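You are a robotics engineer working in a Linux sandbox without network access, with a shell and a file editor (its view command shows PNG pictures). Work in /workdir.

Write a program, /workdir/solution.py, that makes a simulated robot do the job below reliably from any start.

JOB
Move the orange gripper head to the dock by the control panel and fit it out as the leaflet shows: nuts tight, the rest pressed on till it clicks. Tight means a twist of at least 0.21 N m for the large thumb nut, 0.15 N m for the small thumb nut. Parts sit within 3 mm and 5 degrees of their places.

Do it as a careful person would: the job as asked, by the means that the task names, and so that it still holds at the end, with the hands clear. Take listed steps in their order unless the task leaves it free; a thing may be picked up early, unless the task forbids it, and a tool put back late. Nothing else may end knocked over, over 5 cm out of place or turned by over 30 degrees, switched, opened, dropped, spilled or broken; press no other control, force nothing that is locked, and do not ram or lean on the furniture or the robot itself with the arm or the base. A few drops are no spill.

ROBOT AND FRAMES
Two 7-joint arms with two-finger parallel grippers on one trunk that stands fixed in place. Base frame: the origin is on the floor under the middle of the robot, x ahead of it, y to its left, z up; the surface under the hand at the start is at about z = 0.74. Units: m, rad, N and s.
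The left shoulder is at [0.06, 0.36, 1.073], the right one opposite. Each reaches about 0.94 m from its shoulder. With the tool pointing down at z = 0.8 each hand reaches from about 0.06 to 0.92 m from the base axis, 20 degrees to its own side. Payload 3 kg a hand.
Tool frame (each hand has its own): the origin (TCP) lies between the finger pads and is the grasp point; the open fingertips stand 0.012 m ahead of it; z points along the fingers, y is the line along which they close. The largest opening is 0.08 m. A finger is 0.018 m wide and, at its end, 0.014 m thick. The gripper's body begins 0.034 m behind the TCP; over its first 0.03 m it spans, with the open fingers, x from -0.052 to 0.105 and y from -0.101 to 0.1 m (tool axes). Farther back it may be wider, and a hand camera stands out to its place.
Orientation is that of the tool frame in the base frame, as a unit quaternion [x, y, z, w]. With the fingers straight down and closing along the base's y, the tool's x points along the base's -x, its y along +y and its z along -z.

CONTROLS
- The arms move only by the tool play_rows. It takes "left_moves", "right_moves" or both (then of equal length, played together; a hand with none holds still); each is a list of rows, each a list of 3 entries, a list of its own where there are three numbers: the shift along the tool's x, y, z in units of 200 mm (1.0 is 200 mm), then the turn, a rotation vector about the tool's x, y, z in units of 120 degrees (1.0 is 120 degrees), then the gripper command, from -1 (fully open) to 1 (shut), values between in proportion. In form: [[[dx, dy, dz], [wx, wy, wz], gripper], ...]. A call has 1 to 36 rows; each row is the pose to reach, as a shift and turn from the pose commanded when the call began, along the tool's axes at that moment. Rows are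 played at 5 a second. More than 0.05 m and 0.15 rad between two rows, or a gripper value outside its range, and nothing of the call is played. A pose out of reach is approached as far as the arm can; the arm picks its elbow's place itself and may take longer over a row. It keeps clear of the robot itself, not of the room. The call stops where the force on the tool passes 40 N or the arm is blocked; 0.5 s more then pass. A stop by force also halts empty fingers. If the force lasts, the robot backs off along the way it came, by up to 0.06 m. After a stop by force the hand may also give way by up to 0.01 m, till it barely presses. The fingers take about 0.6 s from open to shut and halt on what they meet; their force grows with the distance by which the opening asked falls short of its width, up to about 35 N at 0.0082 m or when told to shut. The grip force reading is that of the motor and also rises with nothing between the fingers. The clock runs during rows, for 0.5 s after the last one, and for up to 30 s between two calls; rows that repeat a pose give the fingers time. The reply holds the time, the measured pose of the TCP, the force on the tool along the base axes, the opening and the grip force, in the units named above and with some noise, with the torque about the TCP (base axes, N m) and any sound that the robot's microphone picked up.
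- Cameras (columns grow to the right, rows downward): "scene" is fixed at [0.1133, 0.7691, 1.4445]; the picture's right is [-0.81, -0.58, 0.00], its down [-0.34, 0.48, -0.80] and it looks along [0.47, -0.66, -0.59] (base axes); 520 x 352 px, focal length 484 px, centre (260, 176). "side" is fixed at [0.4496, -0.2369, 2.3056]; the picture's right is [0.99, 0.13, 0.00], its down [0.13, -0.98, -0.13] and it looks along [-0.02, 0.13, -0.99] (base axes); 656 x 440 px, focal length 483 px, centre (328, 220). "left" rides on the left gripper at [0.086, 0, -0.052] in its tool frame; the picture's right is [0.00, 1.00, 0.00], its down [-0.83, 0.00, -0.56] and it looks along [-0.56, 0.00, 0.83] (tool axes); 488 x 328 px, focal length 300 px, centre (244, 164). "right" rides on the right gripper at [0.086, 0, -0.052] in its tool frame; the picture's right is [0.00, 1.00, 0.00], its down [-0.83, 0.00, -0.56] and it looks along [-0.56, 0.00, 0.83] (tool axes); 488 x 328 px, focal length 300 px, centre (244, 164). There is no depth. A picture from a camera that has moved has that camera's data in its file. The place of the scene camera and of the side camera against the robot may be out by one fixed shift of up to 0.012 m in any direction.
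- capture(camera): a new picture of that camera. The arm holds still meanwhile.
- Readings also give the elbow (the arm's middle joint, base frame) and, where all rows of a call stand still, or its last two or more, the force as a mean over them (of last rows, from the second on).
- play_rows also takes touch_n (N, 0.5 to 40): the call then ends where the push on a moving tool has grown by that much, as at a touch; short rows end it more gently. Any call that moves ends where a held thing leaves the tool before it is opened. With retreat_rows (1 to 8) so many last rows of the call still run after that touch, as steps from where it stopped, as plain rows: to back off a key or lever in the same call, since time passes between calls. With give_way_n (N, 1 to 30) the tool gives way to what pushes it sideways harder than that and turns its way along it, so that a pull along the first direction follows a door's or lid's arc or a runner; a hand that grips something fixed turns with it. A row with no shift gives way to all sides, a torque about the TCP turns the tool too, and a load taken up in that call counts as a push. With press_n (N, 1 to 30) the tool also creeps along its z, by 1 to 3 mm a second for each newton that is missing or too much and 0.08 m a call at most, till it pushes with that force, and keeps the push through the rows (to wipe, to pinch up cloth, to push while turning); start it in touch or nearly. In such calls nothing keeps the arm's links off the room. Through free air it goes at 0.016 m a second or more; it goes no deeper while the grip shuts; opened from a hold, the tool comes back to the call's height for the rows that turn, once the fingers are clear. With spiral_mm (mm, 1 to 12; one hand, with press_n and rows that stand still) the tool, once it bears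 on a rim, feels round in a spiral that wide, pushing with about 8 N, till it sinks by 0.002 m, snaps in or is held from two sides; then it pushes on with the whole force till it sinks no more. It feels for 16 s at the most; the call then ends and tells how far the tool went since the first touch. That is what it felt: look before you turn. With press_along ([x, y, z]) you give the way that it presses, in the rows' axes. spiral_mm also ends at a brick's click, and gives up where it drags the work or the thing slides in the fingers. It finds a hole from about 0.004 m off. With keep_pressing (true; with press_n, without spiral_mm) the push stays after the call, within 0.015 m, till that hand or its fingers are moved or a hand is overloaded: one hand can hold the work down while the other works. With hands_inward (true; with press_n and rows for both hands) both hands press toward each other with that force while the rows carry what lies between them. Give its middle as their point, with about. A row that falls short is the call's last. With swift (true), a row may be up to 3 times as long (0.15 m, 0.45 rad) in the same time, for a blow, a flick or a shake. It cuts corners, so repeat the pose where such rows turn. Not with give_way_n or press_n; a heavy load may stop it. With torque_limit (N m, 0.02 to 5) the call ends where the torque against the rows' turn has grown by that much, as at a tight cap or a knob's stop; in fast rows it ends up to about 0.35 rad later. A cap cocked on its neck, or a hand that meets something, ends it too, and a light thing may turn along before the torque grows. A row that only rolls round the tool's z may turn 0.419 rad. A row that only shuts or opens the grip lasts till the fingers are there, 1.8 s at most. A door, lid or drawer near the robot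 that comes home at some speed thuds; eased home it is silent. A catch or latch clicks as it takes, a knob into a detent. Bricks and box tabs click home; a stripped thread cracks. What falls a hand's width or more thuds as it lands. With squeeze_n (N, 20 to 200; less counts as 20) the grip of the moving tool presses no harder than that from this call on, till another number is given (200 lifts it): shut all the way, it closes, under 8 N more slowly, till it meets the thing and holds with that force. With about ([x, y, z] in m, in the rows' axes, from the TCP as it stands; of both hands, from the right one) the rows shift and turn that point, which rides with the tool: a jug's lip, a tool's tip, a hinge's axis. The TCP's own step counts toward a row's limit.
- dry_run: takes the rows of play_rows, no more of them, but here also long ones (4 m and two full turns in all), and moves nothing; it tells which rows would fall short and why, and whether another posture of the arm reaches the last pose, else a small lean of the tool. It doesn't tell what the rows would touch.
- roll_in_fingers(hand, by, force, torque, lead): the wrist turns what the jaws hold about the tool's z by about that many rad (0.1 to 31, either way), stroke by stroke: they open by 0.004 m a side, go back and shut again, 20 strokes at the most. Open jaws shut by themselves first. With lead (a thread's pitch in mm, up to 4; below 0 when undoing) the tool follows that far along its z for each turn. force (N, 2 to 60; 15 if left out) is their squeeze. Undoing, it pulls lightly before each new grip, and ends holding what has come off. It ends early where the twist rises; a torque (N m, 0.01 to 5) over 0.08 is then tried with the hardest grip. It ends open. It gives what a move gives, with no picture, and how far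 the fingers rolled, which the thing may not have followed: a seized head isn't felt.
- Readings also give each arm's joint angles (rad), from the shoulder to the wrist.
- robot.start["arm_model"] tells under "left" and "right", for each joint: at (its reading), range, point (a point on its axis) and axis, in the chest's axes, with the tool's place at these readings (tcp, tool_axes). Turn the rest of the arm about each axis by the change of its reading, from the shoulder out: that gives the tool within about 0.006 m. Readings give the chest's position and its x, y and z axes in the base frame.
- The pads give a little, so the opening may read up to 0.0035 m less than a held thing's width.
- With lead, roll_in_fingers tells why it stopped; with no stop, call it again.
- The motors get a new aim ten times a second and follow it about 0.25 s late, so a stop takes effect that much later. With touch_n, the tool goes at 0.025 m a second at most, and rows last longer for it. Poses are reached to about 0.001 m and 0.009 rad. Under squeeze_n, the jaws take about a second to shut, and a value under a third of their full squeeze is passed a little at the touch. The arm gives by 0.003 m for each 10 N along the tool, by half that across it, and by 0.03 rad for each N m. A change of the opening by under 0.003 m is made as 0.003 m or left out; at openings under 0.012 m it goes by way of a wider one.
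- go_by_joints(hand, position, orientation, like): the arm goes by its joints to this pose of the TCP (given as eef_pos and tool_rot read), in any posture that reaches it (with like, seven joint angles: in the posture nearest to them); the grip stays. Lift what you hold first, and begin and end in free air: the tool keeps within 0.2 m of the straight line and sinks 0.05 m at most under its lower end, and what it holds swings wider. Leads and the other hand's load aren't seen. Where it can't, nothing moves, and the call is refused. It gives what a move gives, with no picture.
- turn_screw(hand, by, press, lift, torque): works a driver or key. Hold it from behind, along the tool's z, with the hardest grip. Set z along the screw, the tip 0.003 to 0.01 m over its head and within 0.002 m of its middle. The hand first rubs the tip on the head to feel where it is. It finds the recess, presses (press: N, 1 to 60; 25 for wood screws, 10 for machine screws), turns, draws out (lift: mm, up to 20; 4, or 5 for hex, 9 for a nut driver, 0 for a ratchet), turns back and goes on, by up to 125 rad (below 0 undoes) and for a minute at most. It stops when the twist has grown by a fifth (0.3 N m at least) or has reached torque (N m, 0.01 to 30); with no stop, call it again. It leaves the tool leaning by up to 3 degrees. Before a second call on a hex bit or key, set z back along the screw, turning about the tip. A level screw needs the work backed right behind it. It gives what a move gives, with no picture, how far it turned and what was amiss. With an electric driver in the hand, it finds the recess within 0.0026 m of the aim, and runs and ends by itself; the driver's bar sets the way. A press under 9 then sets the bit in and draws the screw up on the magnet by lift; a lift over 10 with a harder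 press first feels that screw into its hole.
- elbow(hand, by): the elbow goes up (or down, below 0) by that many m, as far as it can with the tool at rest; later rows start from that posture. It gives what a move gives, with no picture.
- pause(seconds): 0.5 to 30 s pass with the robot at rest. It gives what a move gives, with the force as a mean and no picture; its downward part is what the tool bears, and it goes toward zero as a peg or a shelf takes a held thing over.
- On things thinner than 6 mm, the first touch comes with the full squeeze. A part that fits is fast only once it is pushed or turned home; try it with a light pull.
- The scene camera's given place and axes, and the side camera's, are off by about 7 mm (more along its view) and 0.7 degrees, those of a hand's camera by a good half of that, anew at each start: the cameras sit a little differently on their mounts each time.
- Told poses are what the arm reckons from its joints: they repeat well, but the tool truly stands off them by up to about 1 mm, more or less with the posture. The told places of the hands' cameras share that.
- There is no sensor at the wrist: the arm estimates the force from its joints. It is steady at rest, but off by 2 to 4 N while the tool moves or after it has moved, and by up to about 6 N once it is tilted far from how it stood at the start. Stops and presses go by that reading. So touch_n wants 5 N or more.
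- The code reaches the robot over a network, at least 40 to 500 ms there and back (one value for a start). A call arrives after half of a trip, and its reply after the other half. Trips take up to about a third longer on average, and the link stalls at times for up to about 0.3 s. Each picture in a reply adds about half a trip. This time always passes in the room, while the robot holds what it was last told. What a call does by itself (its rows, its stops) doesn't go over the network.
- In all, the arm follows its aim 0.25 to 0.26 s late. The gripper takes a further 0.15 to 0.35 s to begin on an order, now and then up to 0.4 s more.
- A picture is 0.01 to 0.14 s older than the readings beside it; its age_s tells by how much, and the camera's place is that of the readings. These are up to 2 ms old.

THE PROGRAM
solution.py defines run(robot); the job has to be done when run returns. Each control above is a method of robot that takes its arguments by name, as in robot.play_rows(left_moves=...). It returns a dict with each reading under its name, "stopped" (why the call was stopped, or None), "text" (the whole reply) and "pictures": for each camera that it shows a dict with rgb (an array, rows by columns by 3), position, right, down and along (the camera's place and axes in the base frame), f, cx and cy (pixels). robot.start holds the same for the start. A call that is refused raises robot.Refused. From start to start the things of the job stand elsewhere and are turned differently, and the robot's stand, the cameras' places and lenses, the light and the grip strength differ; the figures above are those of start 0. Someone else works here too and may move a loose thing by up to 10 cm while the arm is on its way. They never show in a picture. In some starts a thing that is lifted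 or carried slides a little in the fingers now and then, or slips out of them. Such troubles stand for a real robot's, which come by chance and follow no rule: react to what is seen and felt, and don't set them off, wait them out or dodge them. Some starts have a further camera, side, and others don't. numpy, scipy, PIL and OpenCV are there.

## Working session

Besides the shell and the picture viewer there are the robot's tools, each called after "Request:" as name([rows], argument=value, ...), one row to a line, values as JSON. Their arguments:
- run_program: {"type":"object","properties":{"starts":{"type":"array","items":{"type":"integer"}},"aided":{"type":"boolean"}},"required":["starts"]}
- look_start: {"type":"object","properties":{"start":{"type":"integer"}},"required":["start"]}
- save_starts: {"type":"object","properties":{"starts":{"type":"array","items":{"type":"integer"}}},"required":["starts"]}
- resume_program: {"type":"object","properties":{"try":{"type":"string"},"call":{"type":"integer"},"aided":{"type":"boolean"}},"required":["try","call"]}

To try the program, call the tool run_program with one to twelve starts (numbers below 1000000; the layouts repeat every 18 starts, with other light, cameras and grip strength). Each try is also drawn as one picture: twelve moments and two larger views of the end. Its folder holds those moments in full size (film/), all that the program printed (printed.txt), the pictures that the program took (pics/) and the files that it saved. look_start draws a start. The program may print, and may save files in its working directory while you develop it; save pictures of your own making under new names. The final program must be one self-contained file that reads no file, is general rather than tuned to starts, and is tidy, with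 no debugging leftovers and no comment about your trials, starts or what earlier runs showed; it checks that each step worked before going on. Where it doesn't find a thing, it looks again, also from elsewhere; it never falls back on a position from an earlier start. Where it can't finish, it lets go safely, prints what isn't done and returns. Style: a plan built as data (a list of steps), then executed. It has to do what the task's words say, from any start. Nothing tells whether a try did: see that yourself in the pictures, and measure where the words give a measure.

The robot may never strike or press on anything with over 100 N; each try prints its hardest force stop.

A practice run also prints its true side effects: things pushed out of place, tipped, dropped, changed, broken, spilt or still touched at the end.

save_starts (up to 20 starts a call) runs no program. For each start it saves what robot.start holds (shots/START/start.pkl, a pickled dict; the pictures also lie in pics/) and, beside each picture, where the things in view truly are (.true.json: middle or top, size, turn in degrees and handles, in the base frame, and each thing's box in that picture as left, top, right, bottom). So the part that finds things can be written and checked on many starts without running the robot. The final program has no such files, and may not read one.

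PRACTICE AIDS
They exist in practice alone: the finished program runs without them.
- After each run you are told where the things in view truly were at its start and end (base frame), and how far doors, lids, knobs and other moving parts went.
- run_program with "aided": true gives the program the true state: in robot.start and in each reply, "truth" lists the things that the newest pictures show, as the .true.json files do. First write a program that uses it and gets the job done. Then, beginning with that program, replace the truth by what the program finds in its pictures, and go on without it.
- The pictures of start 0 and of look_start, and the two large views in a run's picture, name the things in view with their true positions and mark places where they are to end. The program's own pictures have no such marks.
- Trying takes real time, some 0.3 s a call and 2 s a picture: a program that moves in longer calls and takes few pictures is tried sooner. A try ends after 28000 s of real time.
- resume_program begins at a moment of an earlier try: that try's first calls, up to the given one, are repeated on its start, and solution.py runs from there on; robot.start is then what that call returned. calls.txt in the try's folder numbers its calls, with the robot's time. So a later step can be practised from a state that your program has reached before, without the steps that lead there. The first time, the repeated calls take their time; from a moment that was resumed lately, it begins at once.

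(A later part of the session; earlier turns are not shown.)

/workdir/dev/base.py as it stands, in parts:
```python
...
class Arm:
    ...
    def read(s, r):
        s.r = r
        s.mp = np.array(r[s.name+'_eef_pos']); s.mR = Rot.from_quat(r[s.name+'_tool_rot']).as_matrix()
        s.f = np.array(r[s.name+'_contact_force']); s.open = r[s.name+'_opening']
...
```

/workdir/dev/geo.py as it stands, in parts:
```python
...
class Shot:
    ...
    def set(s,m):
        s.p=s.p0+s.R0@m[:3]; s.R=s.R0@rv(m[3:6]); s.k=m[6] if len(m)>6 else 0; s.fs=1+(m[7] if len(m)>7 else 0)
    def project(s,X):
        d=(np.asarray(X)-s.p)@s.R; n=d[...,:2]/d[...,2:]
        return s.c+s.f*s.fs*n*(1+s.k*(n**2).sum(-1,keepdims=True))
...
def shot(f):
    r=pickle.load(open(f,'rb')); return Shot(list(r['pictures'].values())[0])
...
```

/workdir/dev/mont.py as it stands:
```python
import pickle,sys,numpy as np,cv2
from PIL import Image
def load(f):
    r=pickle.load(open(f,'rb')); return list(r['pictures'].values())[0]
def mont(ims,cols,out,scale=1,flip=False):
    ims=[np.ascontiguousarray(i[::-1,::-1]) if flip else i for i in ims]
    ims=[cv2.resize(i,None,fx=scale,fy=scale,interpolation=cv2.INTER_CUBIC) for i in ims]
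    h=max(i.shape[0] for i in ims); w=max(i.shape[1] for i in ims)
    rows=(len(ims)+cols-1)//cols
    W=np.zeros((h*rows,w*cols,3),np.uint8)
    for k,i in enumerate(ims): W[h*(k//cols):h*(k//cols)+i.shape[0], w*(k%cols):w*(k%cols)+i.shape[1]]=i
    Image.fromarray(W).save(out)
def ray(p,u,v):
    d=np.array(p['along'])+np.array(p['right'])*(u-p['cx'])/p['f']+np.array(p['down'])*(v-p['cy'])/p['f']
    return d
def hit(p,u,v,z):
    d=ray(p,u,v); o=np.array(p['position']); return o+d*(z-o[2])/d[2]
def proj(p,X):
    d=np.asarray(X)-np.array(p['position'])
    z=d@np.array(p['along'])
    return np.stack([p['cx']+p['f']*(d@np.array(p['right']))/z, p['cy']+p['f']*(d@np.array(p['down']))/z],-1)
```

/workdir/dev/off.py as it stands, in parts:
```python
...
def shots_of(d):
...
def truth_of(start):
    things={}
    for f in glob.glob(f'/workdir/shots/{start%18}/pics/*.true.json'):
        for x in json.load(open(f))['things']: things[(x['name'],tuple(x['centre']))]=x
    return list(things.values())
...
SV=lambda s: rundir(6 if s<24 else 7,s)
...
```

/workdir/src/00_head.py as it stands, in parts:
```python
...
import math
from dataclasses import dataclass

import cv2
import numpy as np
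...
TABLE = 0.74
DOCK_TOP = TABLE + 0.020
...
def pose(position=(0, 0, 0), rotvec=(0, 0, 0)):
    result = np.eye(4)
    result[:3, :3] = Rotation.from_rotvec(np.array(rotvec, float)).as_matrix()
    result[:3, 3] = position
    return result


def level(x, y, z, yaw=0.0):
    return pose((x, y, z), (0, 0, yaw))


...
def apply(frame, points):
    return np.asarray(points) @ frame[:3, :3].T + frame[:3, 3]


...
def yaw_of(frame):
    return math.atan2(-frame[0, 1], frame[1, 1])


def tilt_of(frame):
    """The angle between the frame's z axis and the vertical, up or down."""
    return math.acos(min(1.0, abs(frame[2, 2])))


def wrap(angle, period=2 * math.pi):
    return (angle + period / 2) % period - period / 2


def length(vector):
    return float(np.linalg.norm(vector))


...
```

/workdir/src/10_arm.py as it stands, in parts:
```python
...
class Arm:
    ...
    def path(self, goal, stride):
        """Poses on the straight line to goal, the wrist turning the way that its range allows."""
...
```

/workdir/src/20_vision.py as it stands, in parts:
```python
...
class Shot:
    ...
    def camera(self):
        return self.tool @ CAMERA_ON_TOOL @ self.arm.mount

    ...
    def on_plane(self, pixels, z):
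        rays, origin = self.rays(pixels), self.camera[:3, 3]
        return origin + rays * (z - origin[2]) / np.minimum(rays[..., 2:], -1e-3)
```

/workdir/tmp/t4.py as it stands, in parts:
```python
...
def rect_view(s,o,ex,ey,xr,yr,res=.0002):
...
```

View /workdir/tmp/a.png

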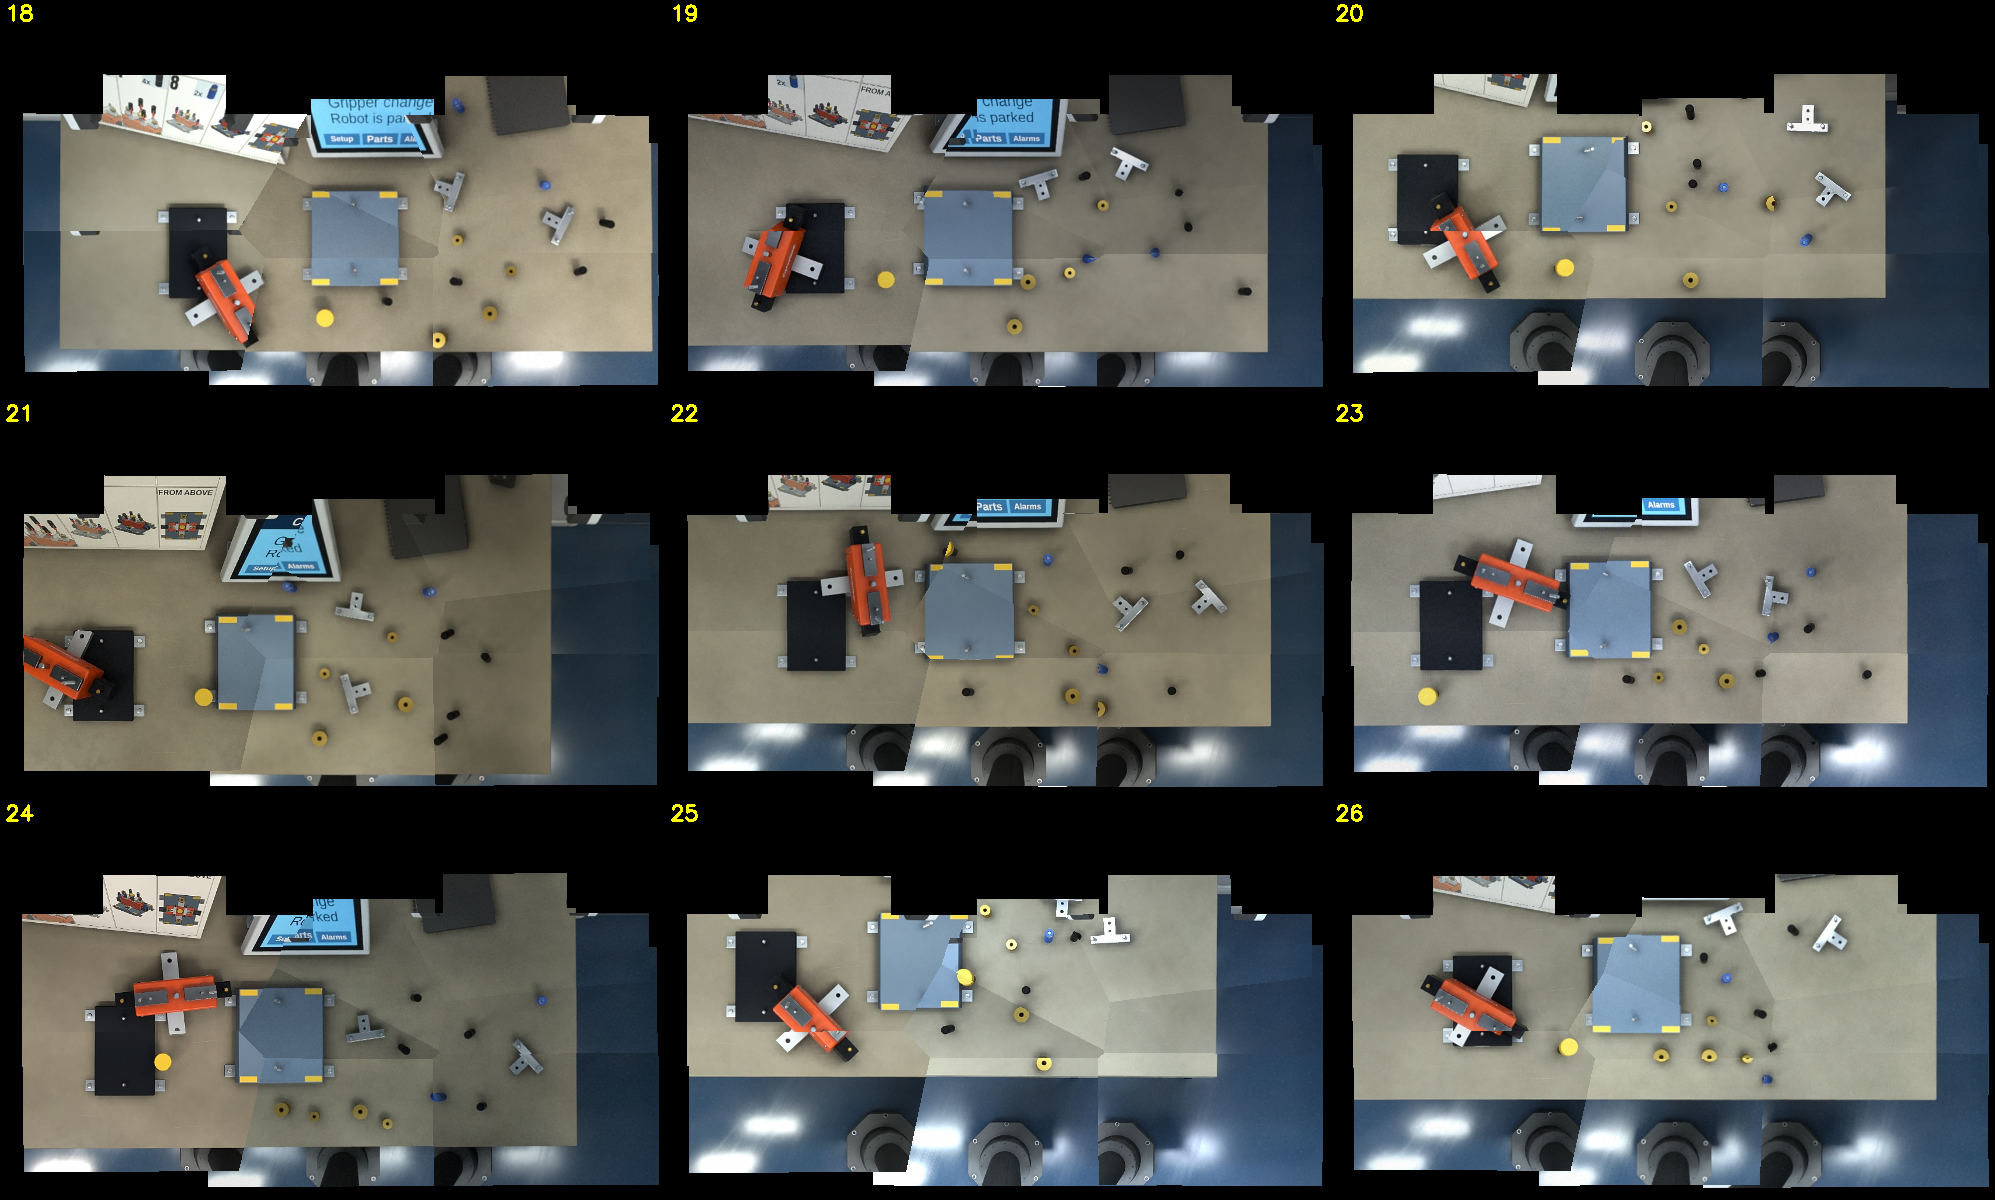

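View /workdir/tmp/b.png

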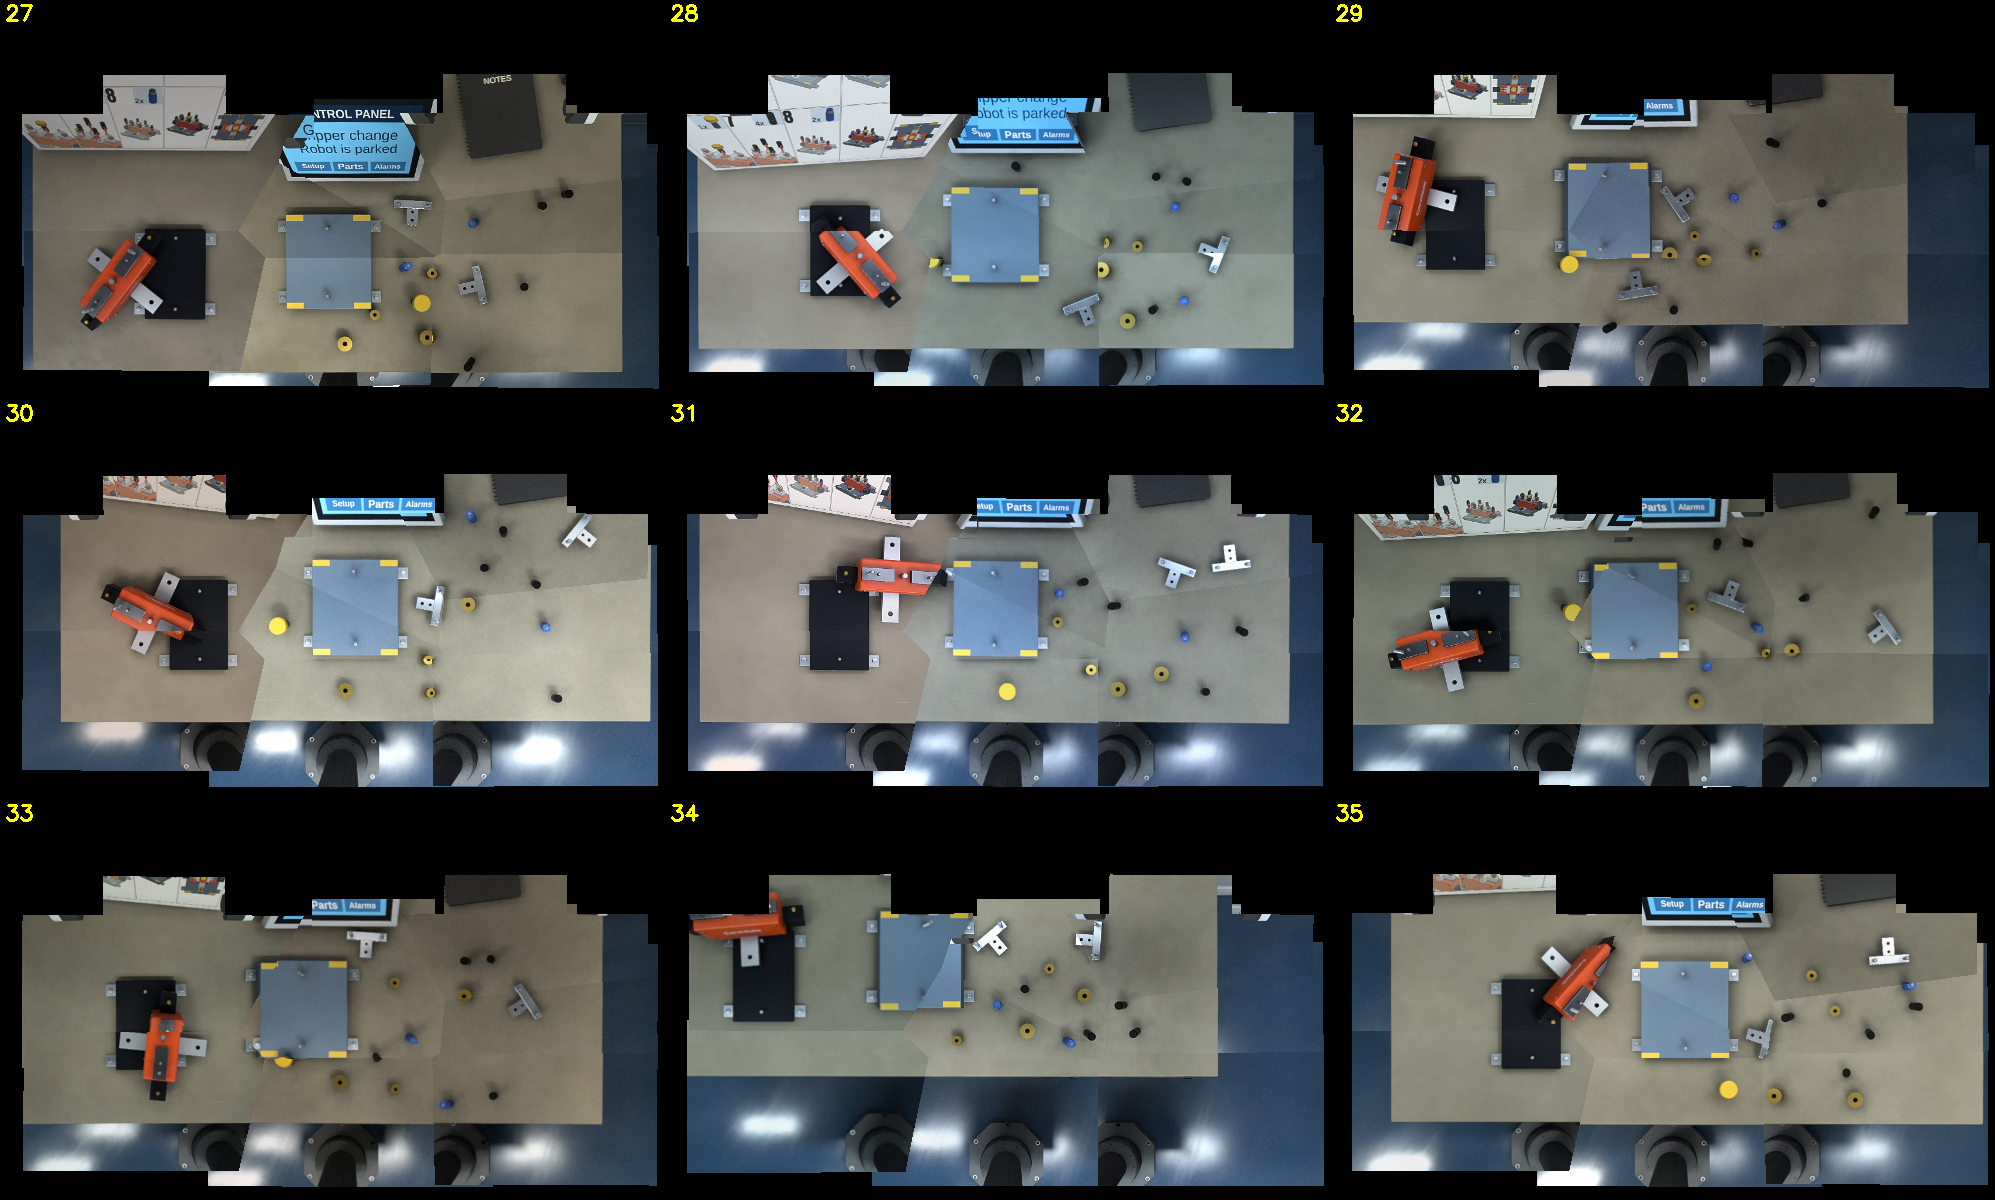

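```bash
cd /workdir; cat > tmp/t8.py <<'E'
exec(open('dev/off.py').read())
from collections import defaultdict
D=defaultdict(list)
def feat(c): c=np.asarray(c)+4; return np.array([np.log(c[0]/c[1]),np.log(c[2]/c[1]),np.log(c.mean())])
for st in range(18,36):
    arms,S,log=shots_of(SV(st)); tabs=[]
    for s in S:
        tb=[]
        for t in truth_of(st):
            if t['name'] in('notebook','leaflet','two-way radio','orange gripper head'): continue
            c=np.array(t['centre']); c[2]=t['foot_top_z'][1]
            if t['name']=='gripper finger': c[2]=.755
            u,v=s.project(c)
            if not(25<u<463 and 25<v<245): continue
            u,v=int(u+.5),int(v+.5); patch=s.rgb[v-24:v+25,u-24:u+25].reshape(-1,3); tab=feat(np.median(patch,0)); tb.append(tab)
            p=s.rgb[v-12:v+13,u-12:u+13].reshape(-1,3); F=np.array([feat(q) for q in p])-tab
            key={'gripper finger':-F[:,1],'blue air coupling':-F[:,1],'black finger tip':F[:,2]}.get(t['name'],F[:,1])
            D[t['name']].append(np.median(F[np.argsort(key)[:70]],0))
        if tb: tabs.append((s.arm.name[0],*np.median(tb,0).round(2).tolist()))
    if st<24: print(st,tabs)
for k,v in D.items(): print(k,len(v)); print(np.percentile(v,[0,3,50,97,100],axis=0).T)
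E
python3 tmp/t8.py
cat > tmp/t9.py <<'E'
import sys; sys.path.insert(0,'dev'); sys.path.insert(0,'tmp')
from geo import *
from mont import mont
import t4
d='runs/005_start0/'; e=np.eye(3); m=np.load('tmp/m5left.npy')
G=[shot(d+f'g{i}.pkl') for i in range(3)]
for s in G: s.set(m)
t4.R0=np.eye(3); t4.p0=np.array([.45,-.15,.95])
ims=[t4.rect_view(G[0],0*e[0],-e[0],e[2],(-.07,.12),(-.02,.15),.0003),t4.rect_view(G[2],0*e[0],-e[0],e[2],(-.11,.08),(-.02,.1),.0003)]
mont(ims,2,'tmp/a.png')
d='runs/004_start3/'
S=[shot(d+f'd{i}.pkl') for i in range(6)]
E
python3 tmp/t9.py; python3 -c "
exec(open('dev/off.py').read())
arms,S,log=shots_of(SV(27)); mont([S[i].rgb.astype(np.uint8) for i in (3,4)]+[log[0][2]['pictures']['scene']['rgb']],3,'tmp/b.png',1.3)"
```

```text
18 [('r', 0.07000000029802322, -0.20000000298023224, 4.889999866485596), ('r', 0.05999999865889549, -0.15000000596046448, 4.829999923706055), ('r', 0.029999999329447746, -0.10000000149011612, 4.920000076293945), ('r', 0.05999999865889549, -0.12999999523162842, 4.980000019073486), ('r', 0.05999999865889549, -0.14000000059604645, 5.010000228881836), ('r', 0.07000000029802322, -0.17000000178813934, 4.940000057220459)]
19 [('l', 0.029999999329447746, -0.23000000417232513, 4.75), ('r', 0.019999999552965164, -0.14000000059604645, 4.809999942779541), ('r', 0.029999999329447746, -0.10000000149011612, 4.659999847412109), ('r', 0.019999999552965164, -0.07000000029802322, 4.710000038146973), ('r', 0.019999999552965164, -0.10000000149011612, 4.599999904632568), ('r', 0.019999999552965164, -0.09000000357627869, 4.650000095367432), ('r', 0.019999999552965164, -0.09000000357627869, 4.860000133514404)]
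20 [('l', 0.029999999329447746, -0.2800000011920929, 4.909999847412109), ('r', 0.029999999329447746, -0.1899999976158142, 4.869999885559082), ('r', 0.029999999329447746, -0.14000000059604645, 4.929999828338623), ('r', 0.019999999552965164, -0.11999999731779099, 4.889999866485596), ('r', 0.019999999552965164, -0.10999999940395355, 4.909999847412109), ('r', 0.029999999329447746, -0.11999999731779099, 4.940000057220459)]
21 [('l', 0.05999999865889549, -0.3799999952316284, 4.599999904632568), ('r', 0.05999999865889549, -0.2199999988079071, 4.78000020980835), ('r', 0.05000000074505806, -0.1599999964237213, 4.650000095367432), ('r', 0.05000000074505806, -0.20000000298023224, 4.659999847412109), ('r', 0.05000000074505806, -0.18000000715255737, 4.650000095367432), ('r', 0.05999999865889549, -0.20000000298023224, 4.53000020980835), ('r', 0.05000000074505806, -0.20999999344348907, 4.539999961853027)]
22 [('r', 0.05999999865889549, -0.18000000715255737, 4.809999942779541), ('r', 0.05000000074505806, -0.18000000715255737, 4.650000095367432), ('r', 0.05000000074505806, -0.18000000715255737, 4.670000076293945), ('r', 0.05000000074505806, -0.18000000715255737, 4.71999979019165), ('r', 0.05000000074505806, -0.17000000178813934, 4.739999771118164), ('r', 0.05000000074505806, -0.2199999988079071, 4.78000020980835)]
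23 [('l', 0.009999999776482582, -0.23000000417232513, 4.920000076293945), ('r', 0.029999999329447746, -0.09000000357627869, 4.940000057220459), ('r', 0.019999999552965164, -0.09000000357627869, 4.940000057220459), ('r', 0.019999999552965164, -0.07999999821186066, 4.96999979019165), ('r', 0.019999999552965164, -0.07000000029802322, 4.889999866485596), ('r', 0.009999999776482582, -0.07000000029802322, 4.889999866485596), ('r', 0.019999999552965164, -0.10000000149011612, 5.03000020980835)]
large thumb nut 84
[[ 0.0728  0.0917  0.1394  0.2406  0.2735]
 [-1.2664 -1.168  -0.7019 -0.505  -0.4783]
 [-1.675  -1.3907 -0.7918 -0.0922 -0.0241]]
yellow part pusher 27
[[ 0.0024  0.025   0.1093  0.2702  0.2747]
 [-0.9192 -0.9087 -0.6788 -0.5412 -0.538 ]
 [-0.4555 -0.2181  0.3108  0.4744  0.523 ]]
black finger tip 153
[[-0.1506 -0.1228 -0.0513  0.0135  0.2235]
 [-0.1746 -0.054   0.069   0.1388  0.1716]
 [-2.2536 -2.0476 -1.7417 -1.4716 -1.2449]]
gripper finger 75
[[-0.1359 -0.1071 -0.0571  0.0066  0.0178]
 [-0.0224 -0.0084  0.1541  0.1942  0.205 ]
 [-0.6761 -0.4621  0.1259  0.4279  0.6867]]
small thumb nut 108
[[ 0.0713  0.0926  0.1402  0.201   0.2467]
 [-1.7029 -0.8998 -0.6357 -0.4846 -0.3658]
 [-0.9445 -0.8642 -0.6521  0.0053  0.2103]]
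blue air coupling 96
[[-0.6686 -0.6206 -0.4698 -0.3194 -0.2606]
 [ 0.5075  0.5668  0.6786  0.749   0.7937]
 [-0.8131 -0.7687 -0.1281  0.0365  0.2231]]
```

View /workdir/tmp/a.png

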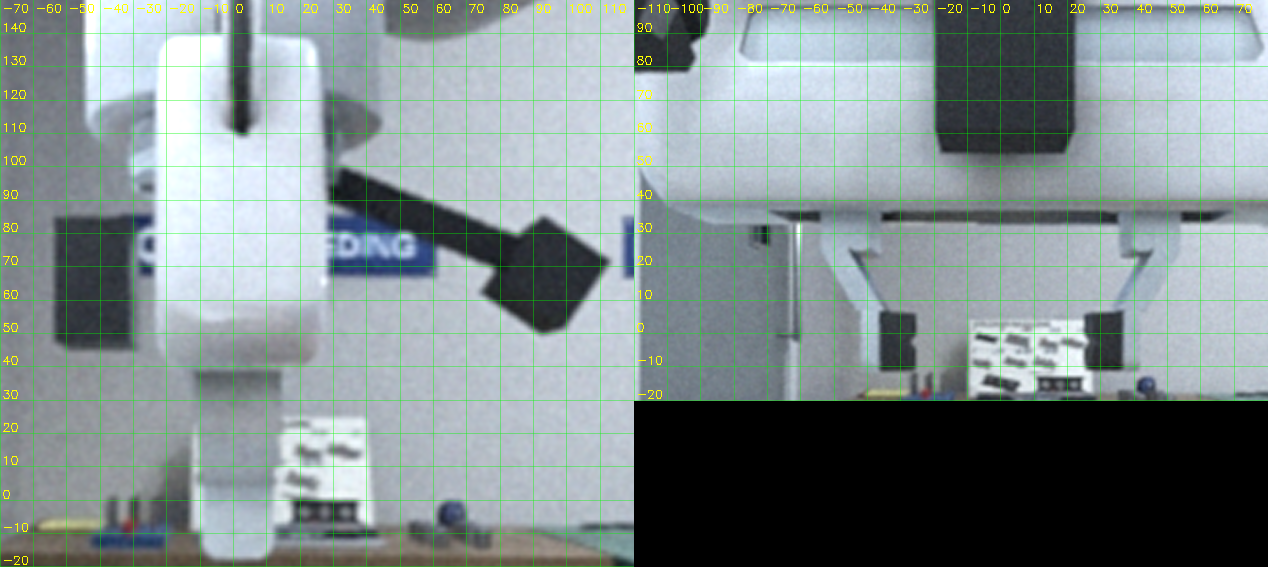

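```bash
cd /workdir; cat > src/05_shapes.py <<'E'

# ---------------------------------------------------------------- shapes

# Colour weights that are high inside a thing and low beside it; ANY takes every change of colour.
ANY, DARK, YELLOW = (0, 0, 0), (-0.33, -0.33, -0.33), (0.7, 0.3, -1.0)
BLUE, ORANGE = (-0.8, -0.2, 1.0), (0.8, -0.6, -0.2)


def millimetres(values):
    return np.array(values, float) / 1000


def block(x, y, z):
    """The corners of a box, from its ranges in mm."""
    return millimetres(list(itertools.product(x, y, z)))


def ring(radius, z, x=0, y=0, count=36):
    angles = np.linspace(0, 2 * math.pi, count, endpoint=False)
    return millimetres(np.column_stack([x + radius * np.cos(angles), y + radius * np.sin(angles),
                                        np.full(count, z)]))


def turned(*profile, x=0, y=0):
    """Points on a convex round piece, from pairs of radius and height in mm."""
    return np.vstack([ring(radius, z, x, y) for radius, z in profile])


def rounded(corners, radius):
    directions = np.array([d for d in itertools.product((-1, -0.4, 0, 0.4, 1), repeat=3) if max(map(abs, d)) == 1])
    directions = directions / np.linalg.norm(directions, axis=1, keepdims=True)
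    inner = corners - np.sign(corners - corners.mean(0)) * radius / 1000
    return (inner[:, None] + directions * radius / 1000).reshape(-1, 3)


def flat(z, *corners):
    return millimetres([(x, y, z) for x, y in corners])


@dataclass(eq=False)
class Edge:
    """A closed line to look for: a flat loop (anticlockwise) or the outline of a convex piece."""
    points: np.ndarray
    tint: tuple
    solid: bool = False
    hidden_by: tuple = ()


@dataclass(eq=False)
class Kind:
    """A kind of part. Its frame lies in the middle of its foot, with z up."""
    name: str
    colour: str
    pieces: list
    edges: list
    width: float
    grip_point: tuple
    round: bool = True

    @property
    def height(self):
        return max(piece[:, 2].max() for piece in self.pieces)


def thumb_nut(name, diameter, height, collar, bore, grip_z):
    body = turned((diameter / 2, 4), (diameter / 2, height))
    edges = [Edge(body, YELLOW, True), Edge(ring(bore / 2, height), DARK)]
    return Kind(name, "yellow", [body, turned((collar / 2, 0), (collar / 2, 4))], edges,
                diameter / 1000, (0, 0, grip_z / 1000))


def make_tip():
    body = turned((8, 0), (8, 32), (6.2, 34))
    return Kind("black finger tip", "black", [body], [Edge(body, DARK, True)], 0.016, (0, 0, 0.029))


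def make_coupling():
    sleeve, neck, cap = turned((9, 0), (9, 25)), turned((7.5, 25), (7.5, 34)), turned((7, 32), (7, 34))
    edges = [Edge(sleeve, BLUE, True, (neck,)), Edge(cap, BLUE, True)]
    return Kind("blue air coupling", "blue", [sleeve, neck], edges, 0.018, (0, 0, 0.023))


def make_pusher():
    cap, foot = turned((16, 30), (16, 39), (15, 40)), turned((8.5, 0), (8.5, 16))
    spring = turned((7, 16), (7, 30))
    edges = [Edge(cap, YELLOW, True), Edge(foot, DARK, True, (cap, spring))]
    return Kind("yellow part pusher", "yellow", [cap, foot, spring], edges, 0.032, (0, 0, 0.038))


def make_finger():
    top = flat(14.7, (-25, -39), (-9.5, -39), (-9.5, -11), (25, -11), (25, 11), (-9.5, 11), (-9.5, 39), (-25, 39))
    pins = tuple(turned((4, 15), (4, 28), x=-17, y=y) for y in (-30, 30))
    pieces = [block((-25, -9.5), (-39, 39), (0, 15)), block((-9.5, 25), (-11, 11), (0, 15)), *pins]
    edges = [Edge(top, ANY, False, pins), Edge(ring(3, 14.7, -2), DARK, False, pins),
             Edge(ring(3.5, 14.7, 14), DARK, False, pins)]
    return Kind("gripper finger", "metal", pieces, edges, 0.022, (0.005, 0, 0.015), round=False)


def make_head():
    body = rounded(block((-69, 69), (-28, 28), (0, 56)), 3)
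    bar = block((-16, 16), (-84, 84), (0, 8))
    ends = tuple(block((69 * s, 108 * s), (-15, 15), (0, 30)) for s in (-1, 1))
    jaws = tuple(block((14.5 * s, 69 * s), (-11, 11), (56, 62)) for s in (-1, 1))
    studs = tuple(turned((3, 62), (3, 87), x=58 * s) for s in (-1, 1))
    pins = (turned((4.5, 56), (4.5, 68)), *(turned((2.5, 62), (2.5, 68), x=42 * s) for s in (-1, 1)))
    nipples = tuple(turned((3.5, 30), (3.5, 43), x=93 * s) for s in (-1, 1))
    edges = [Edge(body, ORANGE, True, (*jaws, *studs, *ends)),
             Edge(flat(8, (-16, -84), (16, -84), (16, 84), (-16, 84)), ANY, False, (body,))]
    edges += [Edge(ring(4.5, 8, y=68 * s), DARK, False, (body,)) for s in (-1, 1)]
    edges += [Edge(jaw, tuple(-w for w in ORANGE), True, (*studs, *pins)) for jaw in jaws]
    return Kind("orange gripper head", "orange", [body, bar, *ends, *jaws, *studs, *pins, *nipples], edges,
                0.056, (0, 0, 0.049), round=False)


HEAD, FINGER, PUSHER, TIP, COUPLING = make_head(), make_finger(), make_pusher(), make_tip(), make_coupling()
LARGE_NUT = thumb_nut("large thumb nut", 30, 20, 20, 8, 19)
SMALL_NUT = thumb_nut("small thumb nut", 21, 18, 14, 6, 18)
SMALL_KINDS = (LARGE_NUT, SMALL_NUT, FINGER, PUSHER, TIP, COUPLING)

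MARK_MIDDLES = millimetres(list(itertools.product((-88, 88), (-67, 67), (0,))))
DOCK_EDGES = [Edge(flat(0, (-6, -17), (6, -17), (6, 17), (-6, 17)) + middle, (0.6, 0.5, -0.3))
              for middle in MARK_MIDDLES]


def finger_pieces(opening):
    """The robot's own two fingers, in the tool frame."""
    half = opening * 500
    pieces = []
    for s in (-1, 1):
        pieces.append(block((-9, 9), (half * s, (half + 14.5) * s), (-6, 12)))
        pieces.append(np.vstack([block((-9, 9), ((half + 8) * s, (half + 14.5) * s), (-6,)),
                                 block((-10, 10), ((half + 10) * s, (half + 27) * s), (-34, -24))]))
    return pieces

E
cat >> src/20_vision.py <<'E'
    def hull(self, points):
        return cv2.convexHull(self.project(points).astype(np.float32))[:, 0]

    def outside(self, pixels, points, margin):
        """Which pixels lie clear of the convex piece that the points span."""
        hull = self.hull(points)
        return np.array([cv2.pointPolygonTest(hull, (float(u), float(v)), True) < -margin for u, v in pixels], bool)

    def shows(self, pixels, margin=4):
        """Which pixels lie inside the picture and clear of the robot's fingers."""
        size = np.array(self.rgb.shape[1::-1])
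        return ((pixels > margin) & (pixels < size - 1 - margin)).all(-1) & (self.sample(self.blind, pixels) == 0)

    @staticmethod
    def sample(image, pixels, how=cv2.INTER_LINEAR):
        grid = np.asarray(pixels, np.float32).reshape(len(pixels), -1, 2)
        values = cv2.remap(image, grid[..., 0], grid[..., 1], how, borderMode=cv2.BORDER_REPLICATE)
        return values.reshape(np.shape(pixels)[:-1] + image.shape[2:])

    def paint(self, pieces):
        mask = np.zeros(self.rgb.shape[:2], np.uint8)
        for points in pieces:
            corners = np.clip(self.hull(points), -2000, 2000)
            cv2.fillConvexPoly(mask, np.round(corners * 8).astype(np.int32), 1, shift=3)
        return mask

    @cached_property
    def blind(self):
        mask = self.paint([apply(self.tool, piece) for piece in finger_pieces(self.opening)])
        return cv2.dilate(mask, np.ones((7, 7), np.uint8))

    @cached_property
    def tones(self):
        """Redness, blueness and brightness (all logarithmic) against those of the bench near by."""
        logs = np.log(cv2.GaussianBlur(self.rgb, (0, 0), 0.7) + 4)
        tones = np.dstack([logs[..., 0] - logs[..., 1], logs[..., 2] - logs[..., 1], np.log(np.exp(logs).mean(2))])
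        smooth = cv2.blur(tones, (5, 5))
        red, blue, bright = np.moveaxis(smooth, 2, 0)
        beige = (abs(red - 0.06) < 0.2) & (abs(blue + 0.22) < 0.26) & (red - blue > 0.02) & (abs(bright - 4.7) < 0.7)
        usual = np.median(smooth[beige], 0) if beige.sum() > 2000 else np.array([0.04, -0.18, 4.7])
        weight = (abs(smooth - usual) < (0.05, 0.1, 0.5)).all(2).astype(np.float32)[..., None]
        total = cv2.GaussianBlur(np.dstack([smooth * weight, weight]), (0, 0), 20)
        self.balance = np.exp(-np.array([usual[0], 0, usual[1]]) + 4.8 - usual[2])
        return tones - (total[..., :3] + 0.02 * usual) / (total[..., 3:] + 0.02)

    @cached_property
    def masks(self):
        red, blue, bright = np.moveaxis(self.tones, 2, 0)
        masks = {"yellow": (blue < -0.27) & (red > -0.1) & (red < 0.45) & (bright > -1.5),
                 "orange": (red > 0.5) & (bright > -1.2),
                 "blue": (blue > 0.42) & (red < -0.15) & (bright > -1.4),
                 "black": (bright < -1.0) & (abs(blue - 0.05) < 0.35),
                 "bench": (abs(red) < 0.07) & (blue > -0.2) & (blue < 0.07) & (bright > -0.9) & (bright < 0.25)}
        return {name: (mask & (self.blind == 0)).astype(np.uint8) for name, mask in masks.items()}

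    def blobs(self, colour, least=25):
        """The patches of one colour with their holes filled, each as an array of pixels."""
        mask = cv2.morphologyEx(self.masks[colour], cv2.MORPH_CLOSE, np.ones((3, 3), np.uint8))
        found = []
        for contour in cv2.findContours(mask, cv2.RETR_EXTERNAL, cv2.CHAIN_APPROX_NONE)[0]:
            if cv2.contourArea(contour) >= least:
                filled = cv2.drawContours(np.zeros_like(mask), [contour], 0, 1, -1)
                found.append(np.argwhere(filled)[:, ::-1].astype(float))
        return found


# ---------------------------------------------------------------- fitting edges

def edge_samples(shot, frame, edges, covers=()):
    """Visible points along the edges in the thing's frame, with their inward normals in the picture and tints."""
    samples = []
    for edge in edges:
        corners = edge.points
        if edge.solid:
            pixels = shot.project(apply(frame, corners)).astype(np.float32)
            corners = corners[cv2.convexHull(pixels, clockwise=True, returnPoints=False)[:, 0]]
        elif (shot.camera[:3, 3] - apply(frame, corners[0])) @ frame[:3, 2] < 0:
            continue
        corners = np.vstack([corners, corners[:1]])
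        pixels = shot.project(apply(frame, corners))
        run = np.r_[0, np.cumsum(np.linalg.norm(np.diff(pixels, axis=0), axis=1))]
        stops = np.linspace(0, run[-1], int(np.clip(run[-1] / 3, 16, 110)), endpoint=False)
        points, before, after = (np.column_stack([np.interp(stops + shift, run, c, period=run[-1]) for c in corners.T])
                                 for shift in (0, -1.5, 1.5))
        pixels = shot.project(apply(frame, points))
        along = shot.project(apply(frame, after)) - shot.project(apply(frame, before))
        along /= np.linalg.norm(along, axis=1, keepdims=True) + 1e-9
        keep = shot.shows(pixels)
        for piece in [apply(frame, piece) for piece in edge.hidden_by] + list(covers):
            keep &= shot.outside(pixels, piece, 1.5)
        samples.append(np.hstack([points, along[:, ::-1] * (1, -1), np.tile(edge.tint, (len(points), 1))])[keep])
    return np.vstack(samples + [np.zeros((0, 8))])


def seek_edges(shot, frame, samples, reach):
    """The strongest edge within reach pixels across each sample, and whether there is one."""
    pixels, normals, tints = shot.project(apply(frame, samples[:, :3])), samples[:, 3:5], samples[:, 5:]
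    offsets = np.arange(-reach - 1, reach + 1.01, 0.25)
    across = pixels[:, None] + offsets[:, None] * normals[:, None]
    sideways = (normals[:, ::-1] * (1, -1))[:, None]
    profile = sum(shot.sample(shot.balanced, across + k * sideways, cv2.INTER_CUBIC) for k in (-1, 0, 1)) / 3
    change, offsets = profile[:, 6:] - profile[:, :-6], offsets[3:-3]
    strength = np.where(tints.any(1)[:, None], (change * tints[:, None]).sum(2), np.linalg.norm(change, axis=2) / 2)
    padded = np.pad(strength, ((0, 0), (1, 1)), constant_values=np.inf)
    peaks = (strength >= padded[:, :-2]) & (strength >= padded[:, 2:])
    best = np.clip(np.argmax(peaks * strength * np.exp(-0.5 * (offsets / reach) ** 2), 1), 1, len(offsets) - 2)
    rows = np.arange(len(best))
    left, middle, right = (strength[rows, best + k] for k in (-1, 0, 1))
    offset = offsets[best] + 0.25 * np.clip((left - right) / (2 * (left - 2 * middle + right) - 1e-6), -1, 1)
    return pixels + offset[:, None] * normals, peaks[rows, best] & (middle > 7)


def fit_edges(shots, edges, place, spread, reaches, covers=()):
    """Find the parameters for which place(parameters, shot) lays the edges onto those in the pictures.

    They start at zero and are expected within their spread. Also gives the share of
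    the visible edges that was found where it should be.
    """
    spread = np.asarray(spread, float)
    scaled, share = np.zeros(len(spread)), 0.0
    for reach in reaches:
        seen, total = [], 0
        for shot in shots:
            frame = place(scaled * spread, shot)
            samples = edge_samples(shot, frame, edges, covers)
            total += len(samples)
            if len(samples):
                pixels, found = seek_edges(shot, frame, samples, reach)
                seen.append((shot, samples[found], pixels[found]))
        if sum(len(samples) for _, samples, _ in seen) < 8:
            return scaled * spread, 0.0
        scale = max(0.5, reach / 4)

        def misses(values):
            return np.concatenate([((shot.project(apply(frame, samples[:, :3])) - pixels) * samples[:, 3:5]).sum(1)
                                   for shot, samples, pixels in seen for frame in [place(values * spread, shot)]])

        def cost(values):
            miss = misses(values) / scale
            return np.r_[0.5 * np.sign(miss) * np.sqrt(np.log1p(miss ** 2)), values]

        scaled = least_squares(cost, scaled, max_nfev=12, ftol=1e-4, diff_step=None).x
        share = np.sum(abs(misses(scaled)) < 1.2) / total
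    return scaled * spread, float(share)


def nudged(frame, change, pivot=(0, 0, 0)):
    """The frame shifted and turned (about a pivot of its own) along the base's axes."""
    middle = apply(frame, pivot)
    return pose(middle + change[:3], change[3:6]) @ pose(-middle) @ frame


def fit_pose(shots, edges, guess, shift, turn, reaches=(6, 3, 2), covers=()):
    """A thing's pose from its edges; shift and turn tell how far off the guess may be on each base axis."""
    pivot = edges[0].points.mean(0)
    spread = np.r_[np.broadcast_to(shift, 3), np.broadcast_to(turn, 3)]
    change, share = fit_edges(shots, edges, lambda values, _: nudged(guess, values, pivot), spread, reaches, covers)
    return nudged(guess, change, pivot), share

E
python3 - <<'E'
import re
p='/workdir/src/20_vision.py'; s=open(p).read()
s=s.replace('''    @cached_property
    def tones(self):
        """Redness, blueness and brightness (all logarithmic) against those of the bench near by."""
        logs = np.log(cv2.GaussianBlur(self.rgb, (0, 0), 0.7) + 4)
        tones = np.dstack([logs[..., 0] - logs[..., 1], logs[..., 2] - logs[..., 1], np.log(np.exp(logs).mean(2))])
        smooth = cv2.blur(tones, (5, 5))
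        red, blue, bright = np.moveaxis(smooth, 2, 0)
        beige = (abs(red - 0.06) < 0.2) & (abs(blue + 0.22) < 0.26) & (red - blue > 0.02) & (abs(bright - 4.7) < 0.7)
        usual = np.median(smooth[beige], 0) if beige.sum() > 2000 else np.array([0.04, -0.18, 4.7])
        weight = (abs(smooth - usual) < (0.05, 0.1, 0.5)).all(2).astype(np.float32)[..., None]
        total = cv2.GaussianBlur(np.dstack([smooth * weight, weight]), (0, 0), 20)
        self.balance = np.exp(-np.array([usual[0], 0, usual[1]]) + 4.8 - usual[2])
        return tones - (total[..., :3] + 0.02 * usual) / (total[..., 3:] + 0.02)
''','''    @cached_property
    def raw_tones(self):
        """Redness, blueness and brightness, all logarithmic."""
        red, green, blue = np.moveaxis(cv2.GaussianBlur(self.rgb, (0, 0), 0.7) + 4, 2, 0)
        return np.log(np.dstack([red / green, blue / green, (red + green + blue) / 3]))

    @cached_property
    def bench_tones(self):
        smooth = cv2.blur(self.raw_tones, (5, 5))
        red, blue, bright = np.moveaxis(smooth, 2, 0)
        beige = (abs(red - 0.06) < 0.2) & (abs(blue + 0.22) < 0.26) & (red - blue > 0.02) & (abs(bright - 4.7) < 0.7)
        return np.median(smooth[beige], 0) if beige.sum() > 2000 else np.float32([0.04, -0.18, 4.7])

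    @cached_property
    def balanced(self):
        """The picture scaled so that the bench is a middling grey."""
        red, blue, bright = self.bench_tones
        return self.rgb * np.exp(np.float32([-red, 0, -blue]) + 4.8 - bright)

    @cached_property
    def tones(self):
        """The tones against those of the bench near by."""
        tones = self.raw_tones - self.bench_tones
        weight = (abs(cv2.blur(tones, (5, 5))) < (0.05, 0.1, 0.5)).all(2).astype(np.float32)[..., None]
        total = cv2.GaussianBlur(np.dstack([tones * weight, weight]), (0, 0), 20)
        return tones - total[..., :3] / (total[..., 3:] + 0.02)
''')
open(p,'w').write(s)
p='/workdir/src/00_head.py'; s=open(p).read()
s=s.replace("from dataclasses import dataclass\n","from dataclasses import dataclass\nfrom functools import cached_property\n")
open(p,'w').write(s)
E
cat > src/30_find.py <<'E'

# ---------------------------------------------------------------- finding things

def find_dock(shots):
    """The dock's rough pose from the yellow marks on its corners, or None."""
    marks = []
    for shot in shots:
        for blob in shot.blobs("yellow", 60):
            spots = shot.on_plane(blob, DOCK_TOP)[:, :2].astype(np.float32)
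            short, long = sorted(cv2.minAreaRect(spots)[1])
            if 0.006 < short < 0.017 and 0.027 < long < 0.041:
                marks.append(spots.mean(0))
    best, best_count = None, 2
    for a, b in itertools.permutations(marks, 2):
        for i, j in itertools.combinations(range(4), 2):
            seen, known = b - a, (MARK_MIDDLES[j] - MARK_MIDDLES[i])[:2]
            yaw = wrap(math.atan2(seen[1], seen[0]) - math.atan2(known[1], known[0]))
            if abs(length(seen) - length(known)) > 0.012 or abs(yaw) > 0.5:
                continue
            dock = level(*(a + b) / 2, DOCK_TOP, yaw) @ pose(-(MARK_MIDDLES[i] + MARK_MIDDLES[j]) / 2)
            gaps = [min(length(mark - middle[:2]) for mark in marks) for middle in apply(dock, MARK_MIDDLES)]
            count = sum(1 - gap / 0.05 for gap in gaps if gap < 0.015)
            if count > best_count:
                best, best_count = dock, count
    return best


def calibrate(arm, shots, guess):
    """Fit how the camera sits on the hand, together with the dock's pose as this arm reckons it."""
    def place(values, _):
        arm.mount = pose(values[:3], values[3:6])
        return nudged(guess, values[6:])

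    spread = [0.004, 0.004, 0.008] + [0.008] * 3 + [0.01, 0.01, 0.0005, 0.0005, 0.0005, 0.03]
    values, share = fit_edges(shots, DOCK_EDGES, place, spread, (14, 10, 6, 3, 2, 2))
    return place(values, None), share


def find_head(shots):
    """The head's rough pose from its orange body, or None."""
    best, best_score = None, 0.0
    for shot in shots:
        for blob in shot.blobs("orange", 500):
            spots = shot.on_plane(blob, TABLE + 0.05)[:, :2].astype(np.float32)
            middle, sides, angle = cv2.minAreaRect(spots)
            yaw = math.radians(angle + (90 if sides[0] < sides[1] else 0))
            if 0.1 < max(sides) < 0.2 and 0.045 < min(sides) < 0.11:
                guess = level(*middle, TABLE + 0.006, yaw)
                frame, score = fit_head([shot], guess)
                score *= shot.shows(shot.project(apply(frame, HEAD.pieces[0]))).mean()
                if score > best_score:
                    best, best_score = frame, score
    return best


def fit_head(shots, guess):
    rough, _ = fit_pose(shots, HEAD.edges[:1], guess, (0.01, 0.01, 0.004), 0.08, (16, 8))
    return fit_pose(shots, HEAD.edges, rough, 0.005, 0.08, (8, 5, 3, 2))

E
cat > tmp/t10.py <<'E'
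exec(open('dev/off.py').read())
ims=[]
for st in range(18,36):
    arms,S,log=shots_of(SV(st)); t=time.time()
    d=find_dock([s for s in S if s.arm.name=='right']); t1=time.time()
    h=find_head(S); tr=[x for x in truth_of(st) if 'head' in x['name']][0]
    print(st, None if d is None else (d[:3,3],round(yaw_of(d),3)), None if h is None else (apply(h,[0,0,.0435])-tr['centre'],round(wrap(math.degrees(yaw_of(h))-tr['yaw'],180),1),round(math.degrees(tilt_of(h)),1),tr['tilt']), round(t1-t,1),round(time.time()-t1,1))
    if st<24:
        s=S[2]; m=s.masks; im=s.rgb.astype(np.uint8)//2
        for k,c in dict(yellow=(255,255,0),orange=(255,100,0),blue=(0,0,255),black=(255,0,255),bench=(60,120,60)).items(): im[m[k]>0]=c
        im[s.blind>0]+=np.uint8([60,0,0]); ims.append(im)
mont(ims,3,'tmp/a.png',1.2)
E
python3 tmp/t10.py
```

```text
18 (array([ 0.5228, -0.0593,  0.76  ]), 0.002) (array([-0.0078,  0.0027, -0.0099]), -0.1, 0.2, 0) 0.3 0.2
19 (array([0.5248, 0.0419, 0.76  ]), 0.005) (array([ 0.0025,  0.0009, -0.0069]), -0.4, 7.1, 8) 0.3 0.1
20 (array([0.6371, 0.1448, 0.76  ]), -0.001) (array([0.0018, 0.0044, 0.0013]), 0.0, 7.4, 7) 0.3 0.2
21 (array([0.4766, 0.1459, 0.76  ]), -0.001) (array([-0.0007, -0.0053, -0.0007]), 0.2, 6.8, 6) 0.3 0.1
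22 (array([0.5779, 0.0403, 0.76  ]), -0.003) (array([-0.0013, -0.0012, -0.0074]), -0.0, 5.5, 6) 0.3 0.1
23 (array([0.5827, 0.0949, 0.76  ]), -0.002) (array([0.0004, 0.0053, 0.0115]), 0.5, 6.2, 6) 0.3 0.1
24 (array([0.5293, 0.0858, 0.76  ]), 0.005) (array([-0.001 ,  0.001 , -0.0017]), 0.1, 6.5, 6) 0.3 0.2
25 None (array([-0.0023, -0.001 ,  0.0015]), -0.1, 6.2, 6) 0.3 0.2
26 (array([0.632, 0.036, 0.76 ]), -0.001) (array([ 0.0002, -0.0041, -0.0022]), -0.3, 0.3, 0) 0.3 0.2
27 (array([ 0.4779, -0.0072,  0.76  ]), 0.001) (array([0.0032, 0.0012, 0.0035]), -0.9, 6.0, 6) 0.3 0.1
28 (array([ 0.5301, -0.0104,  0.76  ]), -0.001) (array([-0.0011,  0.0004,  0.0048]), -0.2, 0.3, 0) 0.3 0.1
29 (array([0.5797, 0.0976, 0.76  ]), 0.001) (array([ 0.0005,  0.0027, -0.0062]), -0.4, 6.1, 7) 0.3 0.1
30 (array([ 0.5859, -0.0612,  0.76  ]), -0.009) (array([ 0.0006,  0.0011, -0.0093]), -0.0, 4.8, 5) 0.3 0.2
31 (array([ 0.5819, -0.0123,  0.76  ]), -0.004) (array([-0.0008,  0.0011, -0.0036]), 0.1, 6.6, 7) 0.3 0.1
32 (array([0.5797, 0.0392, 0.76  ]), 0.008) (array([-0.0021,  0.0015, -0.0051]), -0.1, 5.8, 6) 0.3 0.2
33 (array([0.5833, 0.041 , 0.76  ]), -0.008) (array([0.0004, 0.0091, 0.0001]), 0.3, 0.9, 0) 0.3 0.2
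34 None (array([0.0007, 0.0018, 0.0033]), 0.7, 8.9, 7) 0.3 0.1
35 (array([ 0.582 , -0.0593,  0.76  ]), -0.004) (array([ 0.0033, -0.0032, -0.0046]), -0.5, 5.8, 6) 0.3 0.2
```

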